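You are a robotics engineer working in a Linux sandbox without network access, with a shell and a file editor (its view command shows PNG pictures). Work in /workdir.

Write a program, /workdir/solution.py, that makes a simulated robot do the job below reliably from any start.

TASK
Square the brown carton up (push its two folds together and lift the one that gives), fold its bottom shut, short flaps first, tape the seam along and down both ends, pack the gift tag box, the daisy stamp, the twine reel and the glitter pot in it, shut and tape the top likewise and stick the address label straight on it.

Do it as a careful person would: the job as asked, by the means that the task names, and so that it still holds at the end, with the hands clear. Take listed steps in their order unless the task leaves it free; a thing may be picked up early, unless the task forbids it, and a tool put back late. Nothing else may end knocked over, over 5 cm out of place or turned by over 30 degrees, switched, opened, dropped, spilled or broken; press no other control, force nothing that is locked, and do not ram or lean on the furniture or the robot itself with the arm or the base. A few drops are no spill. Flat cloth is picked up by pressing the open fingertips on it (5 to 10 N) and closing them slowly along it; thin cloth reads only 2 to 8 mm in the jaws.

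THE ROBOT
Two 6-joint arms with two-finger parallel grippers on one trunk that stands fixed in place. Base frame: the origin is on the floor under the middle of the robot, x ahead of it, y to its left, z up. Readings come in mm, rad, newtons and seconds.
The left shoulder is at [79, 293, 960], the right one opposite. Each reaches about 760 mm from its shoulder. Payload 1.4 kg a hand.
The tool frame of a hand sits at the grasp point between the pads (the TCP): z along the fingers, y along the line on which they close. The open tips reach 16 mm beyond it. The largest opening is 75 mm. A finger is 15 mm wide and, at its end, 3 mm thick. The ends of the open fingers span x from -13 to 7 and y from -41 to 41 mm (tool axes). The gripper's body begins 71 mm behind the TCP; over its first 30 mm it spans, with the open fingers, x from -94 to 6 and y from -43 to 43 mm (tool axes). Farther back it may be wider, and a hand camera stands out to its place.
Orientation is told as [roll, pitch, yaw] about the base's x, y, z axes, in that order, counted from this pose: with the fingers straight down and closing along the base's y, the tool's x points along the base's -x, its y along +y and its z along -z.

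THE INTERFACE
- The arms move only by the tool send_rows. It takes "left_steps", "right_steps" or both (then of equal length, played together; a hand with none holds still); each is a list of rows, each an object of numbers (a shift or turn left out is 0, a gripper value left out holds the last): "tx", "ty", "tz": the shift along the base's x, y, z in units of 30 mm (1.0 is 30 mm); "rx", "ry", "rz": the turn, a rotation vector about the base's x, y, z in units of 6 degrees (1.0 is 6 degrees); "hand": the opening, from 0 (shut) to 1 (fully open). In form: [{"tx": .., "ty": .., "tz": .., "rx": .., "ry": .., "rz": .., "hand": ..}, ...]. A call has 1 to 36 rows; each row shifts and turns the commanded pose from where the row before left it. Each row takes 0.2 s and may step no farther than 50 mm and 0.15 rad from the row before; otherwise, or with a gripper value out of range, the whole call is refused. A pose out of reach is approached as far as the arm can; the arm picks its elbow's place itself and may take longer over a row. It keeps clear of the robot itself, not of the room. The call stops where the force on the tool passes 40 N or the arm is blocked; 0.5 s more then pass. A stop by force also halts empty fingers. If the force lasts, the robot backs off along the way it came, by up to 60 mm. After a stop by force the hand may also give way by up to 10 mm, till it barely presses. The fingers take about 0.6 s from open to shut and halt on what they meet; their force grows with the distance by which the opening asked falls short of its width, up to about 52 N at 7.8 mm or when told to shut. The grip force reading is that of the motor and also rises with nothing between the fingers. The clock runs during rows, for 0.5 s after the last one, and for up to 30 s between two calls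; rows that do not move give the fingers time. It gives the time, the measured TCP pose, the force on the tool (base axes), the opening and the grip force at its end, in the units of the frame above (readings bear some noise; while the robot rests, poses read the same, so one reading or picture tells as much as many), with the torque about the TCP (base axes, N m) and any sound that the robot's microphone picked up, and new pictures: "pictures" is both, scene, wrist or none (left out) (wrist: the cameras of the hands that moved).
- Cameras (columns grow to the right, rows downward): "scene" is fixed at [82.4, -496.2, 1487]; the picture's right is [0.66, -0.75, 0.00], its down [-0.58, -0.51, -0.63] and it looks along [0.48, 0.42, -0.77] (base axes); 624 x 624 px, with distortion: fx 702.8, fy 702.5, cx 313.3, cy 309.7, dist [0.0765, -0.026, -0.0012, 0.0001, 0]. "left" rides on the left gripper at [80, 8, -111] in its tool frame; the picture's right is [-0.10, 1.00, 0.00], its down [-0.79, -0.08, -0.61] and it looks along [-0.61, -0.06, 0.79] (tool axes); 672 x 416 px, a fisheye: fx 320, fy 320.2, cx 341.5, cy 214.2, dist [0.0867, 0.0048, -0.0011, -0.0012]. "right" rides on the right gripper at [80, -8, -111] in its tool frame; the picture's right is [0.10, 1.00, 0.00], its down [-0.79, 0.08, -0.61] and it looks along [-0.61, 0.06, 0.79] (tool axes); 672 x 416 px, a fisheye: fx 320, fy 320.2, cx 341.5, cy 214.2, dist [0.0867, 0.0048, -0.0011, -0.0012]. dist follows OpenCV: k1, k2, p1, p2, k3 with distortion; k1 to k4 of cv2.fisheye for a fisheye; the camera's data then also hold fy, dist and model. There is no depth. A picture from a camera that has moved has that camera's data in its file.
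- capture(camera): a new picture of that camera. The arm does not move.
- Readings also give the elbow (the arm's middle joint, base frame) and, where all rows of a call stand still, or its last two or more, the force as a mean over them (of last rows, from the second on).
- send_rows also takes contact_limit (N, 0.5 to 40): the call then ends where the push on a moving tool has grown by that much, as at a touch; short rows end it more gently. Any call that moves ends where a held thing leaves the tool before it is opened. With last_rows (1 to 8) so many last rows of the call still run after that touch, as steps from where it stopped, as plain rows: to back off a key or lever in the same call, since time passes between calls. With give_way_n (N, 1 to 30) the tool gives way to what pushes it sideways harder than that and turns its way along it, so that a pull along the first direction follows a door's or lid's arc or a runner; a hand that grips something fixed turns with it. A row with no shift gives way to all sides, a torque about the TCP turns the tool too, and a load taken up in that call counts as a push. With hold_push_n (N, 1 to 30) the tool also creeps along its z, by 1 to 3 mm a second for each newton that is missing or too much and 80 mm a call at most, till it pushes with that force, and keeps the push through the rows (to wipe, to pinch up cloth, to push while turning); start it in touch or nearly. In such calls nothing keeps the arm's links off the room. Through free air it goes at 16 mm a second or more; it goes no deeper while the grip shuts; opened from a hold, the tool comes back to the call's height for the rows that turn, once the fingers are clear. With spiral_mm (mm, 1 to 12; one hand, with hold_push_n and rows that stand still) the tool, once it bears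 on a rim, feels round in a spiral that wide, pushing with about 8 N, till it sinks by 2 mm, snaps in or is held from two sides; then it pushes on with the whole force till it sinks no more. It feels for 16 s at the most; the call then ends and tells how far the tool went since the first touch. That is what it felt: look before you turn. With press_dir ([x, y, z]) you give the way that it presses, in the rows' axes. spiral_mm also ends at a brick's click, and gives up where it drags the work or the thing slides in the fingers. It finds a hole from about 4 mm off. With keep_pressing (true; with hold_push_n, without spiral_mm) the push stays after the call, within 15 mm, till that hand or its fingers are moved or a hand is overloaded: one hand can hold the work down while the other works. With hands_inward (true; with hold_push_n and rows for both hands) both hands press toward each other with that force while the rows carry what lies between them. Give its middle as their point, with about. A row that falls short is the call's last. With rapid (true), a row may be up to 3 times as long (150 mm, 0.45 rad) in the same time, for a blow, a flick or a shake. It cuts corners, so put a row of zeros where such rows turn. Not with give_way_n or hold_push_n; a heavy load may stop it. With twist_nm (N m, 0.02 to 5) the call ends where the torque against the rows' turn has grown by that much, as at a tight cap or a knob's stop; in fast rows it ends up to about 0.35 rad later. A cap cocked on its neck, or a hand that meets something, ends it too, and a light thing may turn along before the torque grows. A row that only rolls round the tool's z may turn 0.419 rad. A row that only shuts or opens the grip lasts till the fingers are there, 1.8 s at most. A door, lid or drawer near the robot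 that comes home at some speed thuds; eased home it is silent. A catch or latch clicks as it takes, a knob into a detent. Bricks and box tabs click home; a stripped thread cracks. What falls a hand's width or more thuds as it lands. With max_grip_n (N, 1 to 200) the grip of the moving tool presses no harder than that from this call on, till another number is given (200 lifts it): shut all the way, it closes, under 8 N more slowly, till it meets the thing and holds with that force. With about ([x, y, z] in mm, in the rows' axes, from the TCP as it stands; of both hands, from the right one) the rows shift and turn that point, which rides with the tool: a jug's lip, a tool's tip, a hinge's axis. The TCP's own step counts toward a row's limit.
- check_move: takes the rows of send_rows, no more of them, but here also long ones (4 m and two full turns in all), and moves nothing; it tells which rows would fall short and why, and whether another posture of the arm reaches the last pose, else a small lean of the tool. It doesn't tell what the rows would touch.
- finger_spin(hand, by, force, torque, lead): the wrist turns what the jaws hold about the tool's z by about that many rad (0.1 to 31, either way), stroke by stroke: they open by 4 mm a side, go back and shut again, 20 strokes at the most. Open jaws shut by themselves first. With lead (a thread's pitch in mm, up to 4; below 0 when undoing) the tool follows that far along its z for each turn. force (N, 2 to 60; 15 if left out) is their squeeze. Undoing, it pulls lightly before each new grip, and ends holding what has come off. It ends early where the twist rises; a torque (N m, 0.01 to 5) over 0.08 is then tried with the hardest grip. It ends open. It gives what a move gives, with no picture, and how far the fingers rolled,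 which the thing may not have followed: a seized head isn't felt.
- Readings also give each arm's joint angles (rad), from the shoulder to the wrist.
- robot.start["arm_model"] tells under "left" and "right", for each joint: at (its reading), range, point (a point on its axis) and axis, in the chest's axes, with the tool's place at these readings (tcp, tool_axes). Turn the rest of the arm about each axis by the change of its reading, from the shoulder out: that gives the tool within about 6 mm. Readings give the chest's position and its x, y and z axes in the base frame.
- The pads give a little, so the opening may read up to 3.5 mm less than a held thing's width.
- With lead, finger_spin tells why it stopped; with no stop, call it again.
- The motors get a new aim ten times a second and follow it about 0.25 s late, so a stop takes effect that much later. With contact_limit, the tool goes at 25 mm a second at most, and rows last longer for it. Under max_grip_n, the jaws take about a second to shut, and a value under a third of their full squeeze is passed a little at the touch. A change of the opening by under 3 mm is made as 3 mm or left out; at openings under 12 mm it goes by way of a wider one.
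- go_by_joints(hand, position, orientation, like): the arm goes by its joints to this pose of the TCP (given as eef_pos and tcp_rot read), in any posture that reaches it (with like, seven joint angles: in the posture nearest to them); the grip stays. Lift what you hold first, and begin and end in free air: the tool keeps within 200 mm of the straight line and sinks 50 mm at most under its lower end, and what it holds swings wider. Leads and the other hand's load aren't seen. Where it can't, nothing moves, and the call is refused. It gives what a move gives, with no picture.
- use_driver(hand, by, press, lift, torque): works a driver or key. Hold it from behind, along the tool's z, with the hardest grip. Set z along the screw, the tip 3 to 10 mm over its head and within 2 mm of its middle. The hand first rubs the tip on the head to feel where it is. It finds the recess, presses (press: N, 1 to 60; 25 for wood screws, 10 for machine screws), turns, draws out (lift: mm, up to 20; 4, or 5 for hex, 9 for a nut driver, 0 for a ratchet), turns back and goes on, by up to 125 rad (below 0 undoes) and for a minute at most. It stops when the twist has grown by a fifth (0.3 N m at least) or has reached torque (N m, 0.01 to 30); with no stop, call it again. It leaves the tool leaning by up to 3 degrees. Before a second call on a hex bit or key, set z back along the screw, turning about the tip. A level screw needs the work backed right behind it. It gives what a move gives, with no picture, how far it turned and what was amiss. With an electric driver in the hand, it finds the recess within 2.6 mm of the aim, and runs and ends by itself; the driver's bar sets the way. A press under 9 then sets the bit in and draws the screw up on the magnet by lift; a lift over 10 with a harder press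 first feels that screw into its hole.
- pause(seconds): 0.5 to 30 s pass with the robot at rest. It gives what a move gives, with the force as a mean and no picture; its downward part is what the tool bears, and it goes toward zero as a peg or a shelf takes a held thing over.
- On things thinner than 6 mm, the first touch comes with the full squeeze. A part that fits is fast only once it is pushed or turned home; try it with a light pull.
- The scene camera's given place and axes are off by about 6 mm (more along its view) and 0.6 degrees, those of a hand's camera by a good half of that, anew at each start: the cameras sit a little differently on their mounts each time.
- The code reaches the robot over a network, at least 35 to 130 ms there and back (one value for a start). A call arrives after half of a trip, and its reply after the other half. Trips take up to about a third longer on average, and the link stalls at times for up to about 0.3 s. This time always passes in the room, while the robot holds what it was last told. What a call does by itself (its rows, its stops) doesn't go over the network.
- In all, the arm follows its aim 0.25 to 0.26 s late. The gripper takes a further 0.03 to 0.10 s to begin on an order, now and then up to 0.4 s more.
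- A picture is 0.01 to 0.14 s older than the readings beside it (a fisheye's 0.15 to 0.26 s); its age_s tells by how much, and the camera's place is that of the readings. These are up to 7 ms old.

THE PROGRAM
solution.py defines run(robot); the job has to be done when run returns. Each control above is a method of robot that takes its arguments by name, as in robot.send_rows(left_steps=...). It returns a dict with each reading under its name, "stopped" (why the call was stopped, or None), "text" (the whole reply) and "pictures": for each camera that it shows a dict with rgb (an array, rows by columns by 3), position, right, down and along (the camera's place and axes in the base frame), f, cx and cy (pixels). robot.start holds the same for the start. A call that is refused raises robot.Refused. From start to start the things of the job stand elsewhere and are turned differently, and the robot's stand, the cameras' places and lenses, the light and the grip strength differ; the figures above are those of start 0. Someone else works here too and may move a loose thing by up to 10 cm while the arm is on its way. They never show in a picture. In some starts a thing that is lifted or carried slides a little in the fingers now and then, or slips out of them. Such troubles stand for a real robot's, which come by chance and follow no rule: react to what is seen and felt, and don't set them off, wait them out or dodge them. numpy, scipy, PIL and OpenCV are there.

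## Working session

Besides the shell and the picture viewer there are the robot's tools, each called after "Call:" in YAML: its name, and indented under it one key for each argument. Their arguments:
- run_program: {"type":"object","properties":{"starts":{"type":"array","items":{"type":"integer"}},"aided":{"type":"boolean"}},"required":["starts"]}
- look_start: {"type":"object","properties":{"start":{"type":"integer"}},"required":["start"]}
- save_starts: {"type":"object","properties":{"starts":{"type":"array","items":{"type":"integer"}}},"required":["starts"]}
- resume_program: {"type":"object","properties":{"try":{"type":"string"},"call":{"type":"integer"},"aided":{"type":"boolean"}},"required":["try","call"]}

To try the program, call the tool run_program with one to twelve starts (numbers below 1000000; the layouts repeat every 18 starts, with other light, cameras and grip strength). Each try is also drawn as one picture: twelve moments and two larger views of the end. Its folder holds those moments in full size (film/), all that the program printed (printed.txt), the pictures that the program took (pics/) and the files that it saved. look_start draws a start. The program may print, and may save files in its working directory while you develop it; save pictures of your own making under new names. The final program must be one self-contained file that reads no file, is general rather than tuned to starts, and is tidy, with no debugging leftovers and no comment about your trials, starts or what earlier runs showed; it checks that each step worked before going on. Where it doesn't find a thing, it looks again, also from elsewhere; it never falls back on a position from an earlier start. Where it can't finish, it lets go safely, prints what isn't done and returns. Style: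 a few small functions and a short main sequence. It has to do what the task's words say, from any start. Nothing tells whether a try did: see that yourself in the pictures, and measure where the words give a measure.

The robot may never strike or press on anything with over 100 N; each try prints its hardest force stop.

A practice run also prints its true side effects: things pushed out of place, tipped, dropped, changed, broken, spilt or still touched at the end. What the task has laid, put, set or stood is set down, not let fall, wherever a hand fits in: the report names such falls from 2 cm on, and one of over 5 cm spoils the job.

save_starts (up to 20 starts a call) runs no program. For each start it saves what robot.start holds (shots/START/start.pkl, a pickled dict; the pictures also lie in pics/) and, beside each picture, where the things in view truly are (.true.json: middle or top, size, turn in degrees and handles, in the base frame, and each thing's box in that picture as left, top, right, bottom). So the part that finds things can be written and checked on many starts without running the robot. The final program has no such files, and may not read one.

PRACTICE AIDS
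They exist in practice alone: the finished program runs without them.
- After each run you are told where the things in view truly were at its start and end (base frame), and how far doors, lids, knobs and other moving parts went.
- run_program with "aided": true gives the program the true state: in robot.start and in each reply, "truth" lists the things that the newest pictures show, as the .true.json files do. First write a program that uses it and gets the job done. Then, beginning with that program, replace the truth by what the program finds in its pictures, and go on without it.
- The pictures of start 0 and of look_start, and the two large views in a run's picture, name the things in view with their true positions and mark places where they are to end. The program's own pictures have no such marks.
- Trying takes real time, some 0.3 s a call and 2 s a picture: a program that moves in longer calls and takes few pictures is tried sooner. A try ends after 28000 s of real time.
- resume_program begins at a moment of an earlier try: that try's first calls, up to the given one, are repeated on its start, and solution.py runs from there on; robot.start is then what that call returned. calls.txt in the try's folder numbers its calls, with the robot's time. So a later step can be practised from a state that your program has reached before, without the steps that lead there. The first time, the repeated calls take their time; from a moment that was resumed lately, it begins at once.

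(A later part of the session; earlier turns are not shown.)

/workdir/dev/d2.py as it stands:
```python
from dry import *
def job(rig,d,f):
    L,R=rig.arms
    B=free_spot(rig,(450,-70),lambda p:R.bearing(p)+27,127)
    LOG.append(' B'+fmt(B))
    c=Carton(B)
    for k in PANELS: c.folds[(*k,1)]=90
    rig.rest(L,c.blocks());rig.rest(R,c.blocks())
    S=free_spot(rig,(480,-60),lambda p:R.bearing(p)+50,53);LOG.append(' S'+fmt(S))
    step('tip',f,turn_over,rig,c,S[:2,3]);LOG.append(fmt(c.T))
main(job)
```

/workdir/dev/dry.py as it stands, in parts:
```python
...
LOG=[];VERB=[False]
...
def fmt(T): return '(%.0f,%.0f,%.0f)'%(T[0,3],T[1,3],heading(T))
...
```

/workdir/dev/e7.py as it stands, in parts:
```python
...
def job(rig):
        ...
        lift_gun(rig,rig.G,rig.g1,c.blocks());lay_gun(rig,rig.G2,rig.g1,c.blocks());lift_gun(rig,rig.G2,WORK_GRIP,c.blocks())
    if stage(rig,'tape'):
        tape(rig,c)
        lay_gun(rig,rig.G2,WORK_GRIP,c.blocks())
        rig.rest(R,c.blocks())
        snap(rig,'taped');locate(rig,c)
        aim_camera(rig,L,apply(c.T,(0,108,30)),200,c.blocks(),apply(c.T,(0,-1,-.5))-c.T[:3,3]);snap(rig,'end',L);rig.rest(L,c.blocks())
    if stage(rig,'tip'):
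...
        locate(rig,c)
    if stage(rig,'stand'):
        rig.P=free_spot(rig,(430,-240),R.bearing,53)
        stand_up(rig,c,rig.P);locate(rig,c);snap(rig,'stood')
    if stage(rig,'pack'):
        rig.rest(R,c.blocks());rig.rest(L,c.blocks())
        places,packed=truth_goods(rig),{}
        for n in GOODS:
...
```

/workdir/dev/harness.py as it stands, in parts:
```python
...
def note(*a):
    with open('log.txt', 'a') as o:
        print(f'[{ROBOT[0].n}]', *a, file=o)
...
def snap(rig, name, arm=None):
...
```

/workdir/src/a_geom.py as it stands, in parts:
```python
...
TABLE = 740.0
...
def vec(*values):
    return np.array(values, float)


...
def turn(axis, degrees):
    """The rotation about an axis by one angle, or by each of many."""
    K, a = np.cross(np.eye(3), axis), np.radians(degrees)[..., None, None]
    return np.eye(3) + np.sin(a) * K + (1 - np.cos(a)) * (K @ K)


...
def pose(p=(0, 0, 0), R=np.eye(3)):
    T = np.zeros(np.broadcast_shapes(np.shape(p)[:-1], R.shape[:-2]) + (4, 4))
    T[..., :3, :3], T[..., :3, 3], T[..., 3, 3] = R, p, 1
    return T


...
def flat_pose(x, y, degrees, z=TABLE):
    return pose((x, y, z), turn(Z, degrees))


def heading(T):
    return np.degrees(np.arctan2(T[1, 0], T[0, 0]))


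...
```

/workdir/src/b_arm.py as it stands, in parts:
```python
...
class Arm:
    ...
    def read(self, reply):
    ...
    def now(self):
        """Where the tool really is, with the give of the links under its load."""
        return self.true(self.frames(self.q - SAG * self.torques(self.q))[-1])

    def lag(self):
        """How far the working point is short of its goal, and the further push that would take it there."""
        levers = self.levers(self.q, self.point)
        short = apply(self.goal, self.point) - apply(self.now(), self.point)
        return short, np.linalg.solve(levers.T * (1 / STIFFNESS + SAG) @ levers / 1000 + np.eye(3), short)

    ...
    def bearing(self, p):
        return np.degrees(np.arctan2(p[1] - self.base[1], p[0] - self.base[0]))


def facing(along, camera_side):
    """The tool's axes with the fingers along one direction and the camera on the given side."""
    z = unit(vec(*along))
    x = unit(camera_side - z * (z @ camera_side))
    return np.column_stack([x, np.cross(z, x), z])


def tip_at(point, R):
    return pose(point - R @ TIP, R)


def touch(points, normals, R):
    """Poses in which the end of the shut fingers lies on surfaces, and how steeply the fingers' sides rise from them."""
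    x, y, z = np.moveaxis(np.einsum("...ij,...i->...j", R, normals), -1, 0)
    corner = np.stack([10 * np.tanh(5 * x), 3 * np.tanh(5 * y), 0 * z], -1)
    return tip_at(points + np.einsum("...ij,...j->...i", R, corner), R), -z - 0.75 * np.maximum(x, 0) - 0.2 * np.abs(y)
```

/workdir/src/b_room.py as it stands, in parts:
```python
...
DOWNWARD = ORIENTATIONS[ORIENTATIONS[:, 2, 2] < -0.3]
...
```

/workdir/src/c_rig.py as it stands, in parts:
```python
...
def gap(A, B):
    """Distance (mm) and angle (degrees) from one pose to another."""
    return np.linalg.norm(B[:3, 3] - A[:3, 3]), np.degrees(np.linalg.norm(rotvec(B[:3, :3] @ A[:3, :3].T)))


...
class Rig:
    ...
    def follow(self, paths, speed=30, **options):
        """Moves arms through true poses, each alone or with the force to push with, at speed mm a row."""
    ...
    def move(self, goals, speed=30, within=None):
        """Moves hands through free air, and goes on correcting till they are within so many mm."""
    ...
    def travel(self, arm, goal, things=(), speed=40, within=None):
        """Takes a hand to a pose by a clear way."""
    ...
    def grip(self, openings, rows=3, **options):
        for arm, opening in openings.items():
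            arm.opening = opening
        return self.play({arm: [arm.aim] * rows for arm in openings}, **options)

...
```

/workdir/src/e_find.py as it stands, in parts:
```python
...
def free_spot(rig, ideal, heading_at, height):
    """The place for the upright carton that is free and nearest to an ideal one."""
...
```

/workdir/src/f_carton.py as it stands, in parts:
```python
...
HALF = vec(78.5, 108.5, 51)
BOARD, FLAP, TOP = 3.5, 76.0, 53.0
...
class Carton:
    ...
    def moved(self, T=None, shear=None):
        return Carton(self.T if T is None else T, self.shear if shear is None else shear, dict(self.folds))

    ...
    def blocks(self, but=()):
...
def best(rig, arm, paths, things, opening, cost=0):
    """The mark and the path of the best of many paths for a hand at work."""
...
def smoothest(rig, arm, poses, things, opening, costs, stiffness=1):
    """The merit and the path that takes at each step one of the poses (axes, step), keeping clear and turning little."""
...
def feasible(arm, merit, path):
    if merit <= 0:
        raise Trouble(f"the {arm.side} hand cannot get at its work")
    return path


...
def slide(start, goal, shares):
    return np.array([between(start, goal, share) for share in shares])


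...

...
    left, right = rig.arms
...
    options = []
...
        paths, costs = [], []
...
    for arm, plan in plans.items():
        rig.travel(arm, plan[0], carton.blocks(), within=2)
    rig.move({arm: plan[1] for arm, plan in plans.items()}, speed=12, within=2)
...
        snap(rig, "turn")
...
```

```bash
cd /workdir; python3 - <<'E'
s=open('src/f_carton.py').read()
i=s.index('def turn_over')
s=s[:i]+'''def turn_over(rig, carton, place):
    """Takes the carton between its long walls, lifts it, rolls it end over end with the right wrist and sets it down."""
    left, right = rig.arms
    rolls = vec(0, 0, 0, 0, 0, 0, 30, 60, 90, 120, 150, 180, 180, 180, 180, 180)
    heights = vec(119, 119, 119, 119, 140, *[178] * 7, 90, 57, 59, 59)
    outs, squeezes = HALF[0] + np.r_[30, 6, np.zeros(13), 30], np.r_[0, 0, 0, np.full(11, 9), 0, 0]
    options = []
    for slant, way in itertools.product(range(40, 91, 5), (1, -1)):
        spot = flat_pose(*place, right.bearing(place) + slant - 20)
        axles = slide(carton.T, spot, np.r_[0, 0, 0, 0, 0.3, np.ones(11)])
        axles[:, 2, 3] = TABLE + heights
        turned = axles @ pose(R=turn(X, way * rolls))
        paths, costs = [], []
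        for side, first, middle, last, nod in itertools.product((1, -1), (0, 10, 20, 30), (0, 10), (-10, 0, 10), (0, 2, 4)):
            yaws = np.interp(range(16), (3, 5, 8, 11, 13), (first, 0, -way * middle, 0, last))
            axes = turn(Z, yaws) @ turn(Y, nod * np.interp(range(16), (3, 5, 11, 13), (1, 0, 0, -1))) @ facing(X, side * Y)
            paths.append(turned @ tip_at(-(outs + np.abs(yaws) / 6)[:, None] * X, axes))
            costs.append((first + middle + abs(last)) / 20 + nod / 2)
        stages = carton.moved(turned @ pose(8 * Z))
        options.append((*best(rig, right, np.array(paths), stages.blocks(), 0.7, np.array(costs)), stages, axles))
    merit, plan, stages, axles = max(options, key=lambda option: option[0])
    plans, normals = {right: feasible(right, merit, plan)}, axles[:, :3, 0]
    poses, slopes = touch(axles[:, :3, 3] + outs[:, None] * normals, normals, DOWNWARD[:, None])
    plans[left] = feasible(left, *smoothest(rig, left, poses, stages.blocks(), 0, 10 * np.maximum(0.2 - slopes, 0), 5))
    rig.grip({left: 0, right: 0.7})
    for arm, plan in plans.items():
        rig.travel(arm, plan[0], carton.blocks(), within=2)
    rig.move({arm: plan[1] for arm, plan in plans.items()}, speed=12, within=2)
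    paths = {arm: list(zip(plan, arm.sign * squeezes[:, None] * normals)) for arm, plan in plans.items()}
    for part in (slice(2, 4), slice(4, 6), slice(6, 8), slice(8, 10), slice(10, 12), slice(12, 13), slice(13, 14), slice(14, None)):
        rig.follow({arm: path[part] for arm, path in paths.items()}, speed=12)
        snap(rig, "turn")
        note(*[(arm.lag()[0], gap(arm.goal, arm.now())[1].round(1)) for arm in rig.arms])
    carton.T = flat_pose(*place, heading(axles[-1]), TABLE + TOP)
    carton.folds = {(kind, side * (-1 if kind == "short" else 1), -end): angle for (kind, side, end), angle in carton.folds.items()}
'''
open('src/f_carton.py','w').write(s)
s=open('dev/e7.py').read()
s=s.replace("turn_over(rig,c,free_spot(rig,(440,-70),lambda p:(R.bearing(p)+L.bearing(p))/2+10,53))","turn_over(rig,c,free_spot(rig,(480,-60),lambda p:R.bearing(p)+50,53)[:2,3])")
open('dev/e7.py','w').write(s)
s=open('dev/d2.py').read()
s=s.replace("S=free_spot(rig,(440,-70),lambda p:(R.bearing(p)+L.bearing(p))/2+10,53)","S=free_spot(rig,(480,-60),lambda p:R.bearing(p)+50,53)").replace("turn_over,rig,c,S)","turn_over,rig,c,S[:2,3]);LOG.append(fmt(c.T))")
open('dev/d2.py','w').write(s)
E
cd dev; OMP_NUM_THREADS=1 python3 d2.py 16 v|cut -c1-200|head -60;  OMP_NUM_THREADS=1 python3 d2.py all
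```

```text
    tip
      best right 0 / 144 mark -38.4 along [48. 87. -7.] cam [ 88. -48.   0.]
        limit at step 4 [  -1.   51.   74. -122.   55.  -93.]
      best right 0 / 144 mark -49.5 along [62. 78. -7.] cam [-78.  63.   0.]
        limit at step 15 [  -1.   76.   64. -133.   58.  -96.]
      best right 0 / 144 mark -36.2 along [48. 87. -7.] cam [ 88. -48.   0.]
        limit at step 4 [  -2.   51.   74. -120.   58.  -93.]
      best right 0 / 144 mark -42.3 along [62. 78. -7.] cam [-78.  63.   0.]
        limit at step 12 [   3.   66.   64. -126.   53.  -93.]
      best right 0 / 144 mark -33.8 along [48. 87. -7.] cam [ 88. -48.   0.]
        limit at step 4 [  -3.   50.   73. -118.   61.  -94.]
      best right 0 / 144 mark -35.6 along [62. 78. -7.] cam [-78.  63.   0.]
        limit at step 12 [  -0.   63.   61. -120.   62.  -94.]
      best right 0 / 144 mark -31.4 along [48. 87. -7.] cam [ 88. -48.   0.]
        limit at step 4 [  -4.   49.   71. -116.   64.  -94.]
      best right 0 / 144 mark -27.9 along [62. 78. -7.] cam [-78.  63.   0.]
        limit at step 12 [  -3.   61.   57. -112.   70.  -96.]
      best right 0 / 144 mark -28.9 along [48. 87. -7.] cam [ 88. -48.   0.]
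        limit at step 4 [  -5.   48.   70. -113.   66.  -95.]
      best right 0 / 144 mark -25.8 along [62. 78. -7.] cam [-78.  63.   0.]
        limit at step 12 [  -4.   60.   56. -110.   70.  -96.]
      best right 0 / 144 mark -27.8 along [48. 87. -7.] cam [ 88. -48.   0.]
        limit at step 1 [  -9.   52.   72. -112.   69. -101.]
      best right 0 / 144 mark -16.1 along [48. 87. -7.] cam [-88.  48.   0.]
        limit at step 12 [  -6.   58.   52. -101.   77.  -99.]
      best right 0 / 144 mark -27.8 along [48. 87. -7.] cam [ 88. -48.   0.]
        limit at step 1 [  -9.   52.   72. -112.   69. -101.]
      best right 0 / 144 mark -17.8 along [62. 78. -7.] cam [-78.  63.   0.]
        limit at step 13 [  -5.   65.   50. -103.   71. -102.]
      best right 0 / 144 mark -27.8 along [48. 87. -7.] cam [ 88. -48.   0.]
        limit at step 1 [  -9.   52.   72. -112.   69. -101.]
      best right 0 / 144 mark -7.1 along [48. 87. -7.] cam [-88.  48.   0.]
        limit at step 15 [ -12.   57.   47.  -71.   83. -123.]
      best right 0 / 144 mark -99.0 along [63. 78.  0.] cam [-78.  63.   0.]
        limit at step 5 [ -8.  78. -42. 144.  86. -90.]
      best right 0 / 144 mark -99.0 along [63. 78.  0.] cam [-78.  63.   0.]
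        limit at step 8 [  -8.   62.  -18.  136.   85. -180.]
      best right 0 / 144 mark -77.8 along [15. 99.  0.] cam [-99.  15.   0.]
        limit at step 5 [ -7.  93. -73. 160.  82. -90.]
      best right 0 / 144 mark -77.8 along [15. 99.  0.] cam [ 99. -15.   0.]
        limit at step 11 [ -7.  93. -73. 160.  82. -90.]
      best right 0 / 144 mark -79.6 along [15. 99.  0.] cam [-99.  15.   0.]
        limit at step 5 [ -6.  94. -76. 162.  77. -90.]
      best right 0 / 144 mark -79.6 along [15. 99.  0.] cam [ 99. -15.   0.]
        limit at step 11 [ -6.  94. -76. 162.  77. -90.]
      smooth left 0 27.9 [9.   6.04 3.85 3.85 4.52 5.38 5.38 5.38 5.38 5.38 5.38 5.38 5.39 5.39 5.39 5.27] along [ 18.81 -74.26 -64.28  18.81 -74.26 -64.28] cam [-92.31   8.98 -37.38]
      (array([ 51.33,  33.89, -13.3 ]), np.float64(10.2)) (array([-18.06,  -1.96,  -0.93]), np.float64(3.7))
      (array([ 23.97,  30.22, -22.22]), np.float64(7.7)) (array([ -4.24, -16.87,   0.55]), np.float64(0.7))
      (array([ 23.97,  30.22, -22.22]), np.float64(7.7)) (array([  1.44, -16.42,  -3.33]), np.float64(2.4))
      OUT OF REACH right -1.075488118260965 [ 448.98 -168.7   922.57] [-0.09  0.97 -0.14  2.28  1.57  3.14]
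      (array([ 23.97,  30.22, -22.22]), np.float64(7.7)) (array([  7.05, -17.26,  -3.23]), np.float64(4.7))
      OUT OF REACH right -0.6519923741213822 [ 446.64 -167.91  921.04] [-0.09  0.92  0.01  2.19  1.55  2.55]
      (array([ 23.97,  30.22, -22.22]), np.float64(7.7)) (array([  9.71, -18.66,   0.59]), np.float64(5.8))
      OUT OF REACH right -0.708580647837795 [ 444.63 -166.97  897.46] [-0.09  1.09  0.11  2.24  1.56  1.27]
      (array([ 22.16,  31.19, -15.8 ]), np.float64(7.7)) (array([  9.24, -19.48,  -2.61]), np.float64(5.9))
      (array([ 22.04,  31.29, -16.41]), np.float64(7.7)) (array([ 14.93, -21.68,  -1.75]), np.float64(6.6))
      OUT OF REACH right -0.08508940493246175 [ 455.01 -221.89  808.74] [-0.22  0.97  0.81 -1.24  1.45 -2.15]
      (array([ 1.9 , -4.42, -4.31]), np.float64(0.6)) (array([-6.13,  3.37, -5.3 ]), np.float64(1.7))
16  B(449,-125,51)  S(469,-95,77) |tip r-7! l72 OOR! (469,-95,82) t42 cpu2
0  B(451,-84,56)  S(481,-59,80) |tip r-2! l75 OOR! (481,-59,85) t43 cpu2
1  B(440,-71,58)  S(455,-61,81) |tip r-5! l15 OOR! (455,-61,86) t42 cpu2
2  B(452,-68,58)  S(477,-58,80) |tip r-3! l70 OOR! (477,-58,85) t44 cpu2
3  B(448,-85,56)  S(479,-60,80) |tip r-3! l75 OOR! (479,-60,85) t43 cpu2
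4  B(482,-120,50)  S(473,-80,78) |tip r-4! l77 OOR! (473,-80,83) t42 cpu2
5  B(574,45,61)  S(598,56,83) |tip r3 l77 (598,56,73) t46 cpu2
6  B(451,-68,58)  S(481,-58,80) |tip r-2! l70 OOR! (481,-58,85) t43 cpu2
7  B(449,-118,52)  S(480,-88,77) |tip r-4! l74 OOR! (480,-88,82) t42 cpu2
8  B(452,-130,50)  S(482,-105,75) |tip r-4! l62 OOR! (482,-105,80) t43 cpu2
9  B(449,-69,58)  S(479,-59,80) |tip r-3! l70 OOR! (479,-59,85) t43 cpu2
10  B(400,-86,59)  S(415,-51,85) |tip r-21! l67 OOR! (415,-51,85) t42 cpu2
11  B(464,-89,55)  S(479,-59,80) |tip r-3! l77 OOR! (479,-59,85) t43 cpu2
12  B(448,-68,58)  S(478,-59,80) |tip r-3! l71 OOR! (478,-59,85) t44 cpu2
13  B(544,-3,59)  S(561,22,83) |tip r2 l78 (561,22,78) t48 cpu2
15  B(465,-124,50)  S(480,-99,76) |tip r-4! l77 OOR! (480,-99,81) t42 cpu2
14  B(575,47,61)  S(600,57,84) |tip r3 l77 (600,57,74) t46 cpu2
17  B(453,-125,51)  S(468,-95,77) |tip r-8! l72 OOR! (468,-95,82) t42 cpu2
16  B(449,-125,51)  S(469,-95,77) |tip r-7! l72 OOR! (469,-95,82) t42 cpu2
```

```bash
cd /workdir; wc -l src/*.py dev/*.py; cat build.sh; cat go.sh; cat src/a_geom.py src/b_arm.py
```

```text
   121 src/a_geom.py
   160 src/b_arm.py
   114 src/b_room.py
   144 src/c_rig.py
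   161 src/d_mat.py
    58 src/e_cal.py
    93 src/e_find.py
   348 src/f_carton.py
   153 src/g_gun.py
    95 src/h_pack.py
    31 dev/common.py
    33 dev/d1.py
    11 dev/d2.py
    69 dev/dry.py
    28 dev/e1.py
    18 dev/e2.py
    13 dev/e3.py
    12 dev/e4.py
    26 dev/e5.py
    20 dev/e6.py
    52 dev/e7.py
    24 dev/e8.py
    29 dev/e_cal.py
    58 dev/fake.py
   154 dev/harness.py
     9 dev/kfit.py
    16 dev/sheet.py
    14 dev/t1.py
    25 dev/t10.py
    18 dev/t11.py
     9 dev/t12.py
    12 dev/t13.py
    11 dev/t14.py
    16 dev/t15.py
    24 dev/t16.py
    27 dev/t17.py
    13 dev/t18.py
    13 dev/t19.py
    17 dev/t2.py
     7 dev/t20.py
    16 dev/t21.py
    16 dev/t22.py
    17 dev/t23.py
    15 dev/t3.py
    16 dev/t30.py
     5 dev/t31.py
    30 dev/t32.py
    21 dev/t33.py
    17 dev/t34.py
    11 dev/t35.py
    15 dev/t36.py
    20 dev/t37.py
     8 dev/t38.py
     7 dev/t4.py
    17 dev/t5.py
    20 dev/t6.py
    40 dev/t7.py
    17 dev/t8.py
    28 dev/t9.py
  2592 total
#!/bin/bash
# usage: build.sh experiment [checkpoint file]
cd /workdir; cat src/[a-y]*.py dev/harness.py $1 > solution.py
if [ -n "$2" ]; then echo "CK = '$(base64 -w0 $2)'" >> solution.py; grep "CHECKPOINT $(basename $2 .pkl | cut -c4-) " $(dirname $2)/log.txt; else echo "CK = ''" >> solution.py; fi
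python3 -m py_compile solution.py
#!/bin/bash
# log of the last run, and its snapshots as one sheet
cd /workdir; d=$(ls -dt runs/*|head -1); grep -c "OUT OF" $d/log.txt; ./lg.sh ${F:-f} | grep -v "${V:-choose\|pair\|OUT OF}" | tail -${N:-60}; tail -3 $d/printed.txt
cd dev; python3 sheet.py last "$1" ${2:-60,100,540,580} ${3:-300} ${4:-4} >/dev/null 2>&1 || python3 -c "
import cv2,numpy as np;cv2.imwrite('/workdir/v/a.png',np.zeros((8,8,3),np.uint8))"
import itertools

import cv2
import numpy as np
from scipy import ndimage, stats
from scipy.optimize import least_squares
from scipy.spatial import cKDTree
from scipy.spatial.transform import Rotation

TABLE = 740.0
X, Y, Z = np.eye(3)
DOWN = np.diag([-1.0, 1.0, -1.0])


class Trouble(Exception):
    """A step could not be done."""


# ---------------------------------------------------------------- geometry

def vec(*values):
    return np.array(values, float)


def unit(v):
    return v / np.linalg.norm(v, axis=-1, keepdims=True)


def turn(axis, degrees):
    """The rotation about an axis by one angle, or by each of many."""
    K, a = np.cross(np.eye(3), axis), np.radians(degrees)[..., None, None]
    return np.eye(3) + np.sin(a) * K + (1 - np.cos(a)) * (K @ K)


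def rotvec(R):
    return Rotation.from_matrix(R).as_rotvec()


def pose(p=(0, 0, 0), R=np.eye(3)):
    T = np.zeros(np.broadcast_shapes(np.shape(p)[:-1], R.shape[:-2]) + (4, 4))
    T[..., :3, :3], T[..., :3, 3], T[..., 3, 3] = R, p, 1
    return T


def inv(T):
    return np.linalg.inv(T)


def apply(T, points):
    return np.asarray(points, float) @ T[:3, :3].T + T[:3, 3]


def nudge(six):
    """The small motion given by a shift (mm) and a rotation vector (rad)."""
    return pose(six[:3], Rotation.from_rotvec(six[3:6]).as_matrix())


def flat_pose(x, y, degrees, z=TABLE):
    return pose((x, y, z), turn(Z, degrees))


def heading(T):
    return np.degrees(np.arctan2(T[1, 0], T[0, 0]))


def wrap(degrees, period=360):
    return (degrees + period / 2) % period - period / 2


class View:
    """A picture with the lens and the place of its camera."""

    def __init__(self, picture, T=None):
        self.rgb = picture["rgb"]
        self.focal = vec(picture["f"], picture["fy"])
        self.centre = vec(picture["cx"], picture["cy"])
        self.dist = np.array(picture["dist"], float)
        self.fisheye = picture["model"] == "fisheye"
        axes = np.column_stack([picture[k] for k in ("right", "down", "along")])
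        self.told = pose(picture["position"], Rotation.from_matrix(axes).as_matrix())
        self.T = self.told if T is None else T

    def project(self, points, T=None):
        """Pixels of points; those behind the camera land far outside the picture."""
        p = apply(inv(self.T if T is None else T), points)
        x, y, z = p[..., 0], p[..., 1], p[..., 2]
        k = self.dist
        if self.fisheye:
            r = np.hypot(x, y) + 1e-9
            a = np.arctan2(r, z)
            s = a * (1 + k[0] * a**2 + k[1] * a**4 + k[2] * a**6 + k[3] * a**8) / r
            u, v, seen = x * s, y * s, a < 1.35
        else:
            x, y = x / np.maximum(z, 1), y / np.maximum(z, 1)
            r2 = x * x + y * y
            s = 1 + k[0] * r2 + k[1] * r2**2 + k[4] * r2**3
            u = x * s + 2 * k[2] * x * y + k[3] * (r2 + 2 * x * x)
            v = y * s + k[2] * (r2 + 2 * y * y) + 2 * k[3] * x * y
            seen = r2 < 1.2
        return np.where(seen[..., None], np.stack([u, v], -1) * self.focal + self.centre, -9999.0)

    def rays(self, pixels):
        K = vec(self.focal[0], 0, self.centre[0], 0, self.focal[1], self.centre[1], 0, 0, 1).reshape(3, 3)
        undistort = cv2.fisheye.undistortPoints if self.fisheye else cv2.undistortPoints
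        xy = undistort(np.asarray(pixels, float).reshape(-1, 1, 2), K, self.dist).reshape(-1, 2)
        return unit(np.column_stack([xy, np.ones(len(xy))])) @ self.T[:3, :3].T

    def at_height(self, pixels, z):
        d = self.rays(pixels)
        return self.T[:3, 3] + d * ((z - self.T[2, 3]) / d[:, 2:])

    def sample(self, image, points, T=None):
        px = self.project(points, T).astype(np.float32)
        px = px.reshape(px.shape[0], -1, 2)
        out = cv2.remap(image, px[..., 0], px[..., 1], cv2.INTER_LINEAR)
        return out.reshape(np.shape(points)[:-1] + image.shape[2:])

    def rectify(self, image, plane, xs, ys):
        """The image as it falls on the x-y plane of a frame: rows follow ys, columns xs."""
        gx, gy = np.meshgrid(xs, ys)
        return self.sample(image, apply(plane, np.stack([gx, gy, 0 * gx], -1)))


# ---------------------------------------------------------------- arms

LINKS = vec([0, 0, 0], [20, 0, 0], [0, 0, 264], [245, 0, 60], [74, 0, 0], [0, 0, 0])
AXES = vec(Z, Y, Y, Y, Z, X)
FLANGE = pose((166.3, 0, -44), vec([0, 0, 1], [0, 1, 0], [-1, 0, 0]))
LOW = vec(-2.5, -1.536, -1.536, -1.536, -1.536, -2.06)
HIGH = vec(2.5, 2.06, 1.483, 1.536, 1.536, 2.06)
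MASSES = vec(0, 1.3, 0.9, 0.46, 0.35, 0.8)
CENTRES = vec([0, 0, 0], [0, 0, 132], [125, 0, 55], [60, 0, 0], [10, 0, 0], [80, 0, 0])
SAG = np.radians([0.07, 0.07, 0.06, 0.3, 0.45, 0.45])
STIFFNESS = vec(80, 80, 80, 10, 10, 10)
FRICTION = np.radians([0.22, 0.55, 0.4, 0.4, 0.35, 0.35])
TIP = vec(-3, 0, 16)
# Spread of an arm's unknowns: joint offsets, camera mount, stand, sag.
SPREAD = np.r_[np.radians([0.4, 0.4, 0.4, 2.5, 2.5, 2.5]), [2.5] * 3, [0.005] * 3, 15, 15, 3, 0.001, 0.001, 0.006, SAG * 0.3]


class Arm:
    """One arm: its kinematics, the errors of its readings and the pose that it was last told."""

    def __init__(self, side):
        self.side = side
        self.sign = 1 if side == "right" else -1
        self.base = vec(60, -300 * self.sign, 960)
        self.aim = None
        self.opening = 1.0
        self.errors = np.zeros(len(SPREAD))
        self.goal, self.push, self.point = None, np.zeros(3), TIP
        self.weight, self.weight_at = 0.0, TIP
        self.slack = np.zeros(6)
        self.held = np.zeros((0, 4))

    def read(self, reply):
        def get(name):
            return np.array(reply[f"{self.side}_{name}"], float)

        self.reading = pose(get("eef_pos"), Rotation.from_euler("xyz", get("tcp_rot")).as_matrix() @ DOWN)
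        self.force, self.width = get("wrist_force"), float(get("gripper_width"))
        q = get("joint angles")
        self.q = vec(self.sign * q[0], q[1], q[3] - np.pi / 2, q[4], self.sign * (np.pi / 2 - q[5]), self.sign * q[6])
        if self.aim is None:
            self.aim = self.goal = self.reading
            self.wanted = self.q

    def frames(self, q):
        """The poses of the six links and of the tool."""
        out = [pose(self.base)]
        for k in range(6):
            out.append(out[-1] @ pose(LINKS[k], turn(AXES[k], np.degrees(q[..., k]))))
        return out[1:] + [out[-1] @ FLANGE]

    def joints(self, T):
        """Joint angles for tool poses, and their least distance from a limit (negative: out of reach)."""
        W = T @ inv(FLANGE)
        x, y, z = np.moveaxis(W[..., :3, 3] - self.base, -1, 0)
        yaw = np.arctan2(y, x)
        R = turn(Z, -np.degrees(yaw)) @ W[..., :3, :3]
        swing = np.arcsin(np.clip(R[..., 1, 0], -1, 1))
        pitch = (np.arctan2(-R[..., 2, 0], R[..., 0, 0]) + np.pi / 2) % (2 * np.pi) - np.pi / 2
        roll = np.arctan2(-R[..., 1, 2], R[..., 1, 1])
        r, h = np.hypot(x, y) - 20 - 74 * np.cos(pitch), z + 74 * np.sin(pitch)
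        upper, fore, span = 264.0, np.hypot(245, 60), np.hypot(r, h)
        bend = np.arccos(np.clip((span**2 - upper**2 - fore**2) / (2 * upper * fore), -1, 1))
        shoulder = np.arctan2(r, h) - np.arctan2(fore * np.sin(bend), upper + fore * np.cos(bend))
        elbow = bend - np.arctan2(245, 60)
        q = np.stack([yaw, shoulder, elbow, pitch - shoulder - elbow, swing, roll], -1)
        low, high = LOW + np.maximum(self.errors[:6], 0), HIGH + np.minimum(self.errors[:6], 0)
        return q, np.minimum(np.minimum(q - low, high - q).min(-1), (upper + fore - 2 - span) / 100)

    def weight_torques(self, q):
        frames = np.array(self.frames(q)[:6])
        centres = np.einsum("nij,nj->ni", frames[:, :3, :3], CENTRES) + frames[:, :3, 3]
        outer = np.triu(np.ones((6, 6))) * MASSES
        moments = outer @ centres - outer.sum(1)[:, None] * frames[:, :3, 3]
        return np.einsum("ni,nij,nj->n", np.cross(moments, -0.00981 * Z), frames[:, :3, :3], AXES)

    def true(self, told=None, errors=None):
        """Where the tool really is when it reads the pose told."""
        e = self.errors if errors is None else errors
        q = self.joints(self.reading if told is None else told)[0]
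        T = self.frames(q + e[:6] + (SAG + e[18:]) * self.weight_torques(q))[-1]
        return pose(self.base) @ nudge(e[12:18]) @ pose(-self.base) @ T

    def told(self, T):
        """The reading at which the tool really has the pose T."""
        told = T
        for _ in range(3):
            told = told @ inv(self.true(told)) @ T
        return told

    def torques(self, q):
        """The joint torques (N m) that the push and the thing held ask for."""
        return (self.levers(q, self.point) @ self.push + self.levers(q, self.weight_at) @ Z * self.weight) / 1000

    def command(self, T, push):
        """The pose to tell, so that the soft joints bring the tool to T and it pushes there with this force."""
        q = self.joints(self.told(T))[0]
        self.slack = np.clip(self.slack + 4 * (q - self.wanted), -FRICTION, FRICTION)
        self.goal, self.push, self.wanted = T, push, q
        if push.any():
            self.push = push * min(self.strength(q, unit(push)) / np.linalg.norm(push), 1)
        return self.frames(q + self.slack + self.torques(q) * (1 / STIFFNESS + SAG))[-1]

    def levers(self, q, point):
        """How a point of the tool moves (mm) as each joint turns."""
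        frames = np.stack(self.frames(q), -3)
        axes = np.einsum("...nij,nj->...ni", frames[..., :6, :3, :3], AXES)
        return np.cross(axes, (frames[..., 6:, :3, :3] @ point + frames[..., 6:, :3, 3]) - frames[..., :6, :3, 3])

    def strength(self, q, way):
        """The hardest push (N) for which the hand does not trail its command so far that the arm counts as blocked."""
        turns = self.levers(q, self.point) @ way * (1 / STIFFNESS + SAG) / 1000
        give = np.linalg.norm(np.einsum("...n,...ni->...i", turns, self.levers(q, np.zeros(3))), axis=-1)
        return 68 / np.maximum(give - 2.5, 2.3)

    def accept(self):
        """Takes the place at which the hand has come to rest in free air as the one that was asked for."""
        self.goal, self.push = self.now(), np.zeros(3)
        self.wanted = self.joints(self.told(self.goal))[0]
        self.aim = self.command(self.goal, self.push)

    def now(self):
        """Where the tool really is, with the give of the links under its load."""
        return self.true(self.frames(self.q - SAG * self.torques(self.q))[-1])

    def lag(self):
        """How far the working point is short of its goal, and the further push that would take it there."""
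        levers = self.levers(self.q, self.point)
        short = apply(self.goal, self.point) - apply(self.now(), self.point)
        return short, np.linalg.solve(levers.T * (1 / STIFFNESS + SAG) @ levers / 1000 + np.eye(3), short)

    def camera(self, view, reading, errors=None):
        e = self.errors if errors is None else errors
        return self.true(reading, e) @ inv(reading) @ view.told @ nudge(e[6:12])

    def margin(self, T):
        return self.joints(T)[1]

    def bearing(self, p):
        return np.degrees(np.arctan2(p[1] - self.base[1], p[0] - self.base[0]))


def facing(along, camera_side):
    """The tool's axes with the fingers along one direction and the camera on the given side."""
    z = unit(vec(*along))
    x = unit(camera_side - z * (z @ camera_side))
    return np.column_stack([x, np.cross(z, x), z])


def tip_at(point, R):
    return pose(point - R @ TIP, R)


def touch(points, normals, R):
    """Poses in which the end of the shut fingers lies on surfaces, and how steeply the fingers' sides rise from them."""
    x, y, z = np.moveaxis(np.einsum("...ij,...i->...j", R, normals), -1, 0)
    corner = np.stack([10 * np.tanh(5 * x), 3 * np.tanh(5 * y), 0 * z], -1)
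    return tip_at(points + np.einsum("...ij,...j->...i", R, corner), R), -z - 0.75 * np.maximum(x, 0) - 0.2 * np.abs(y)
```

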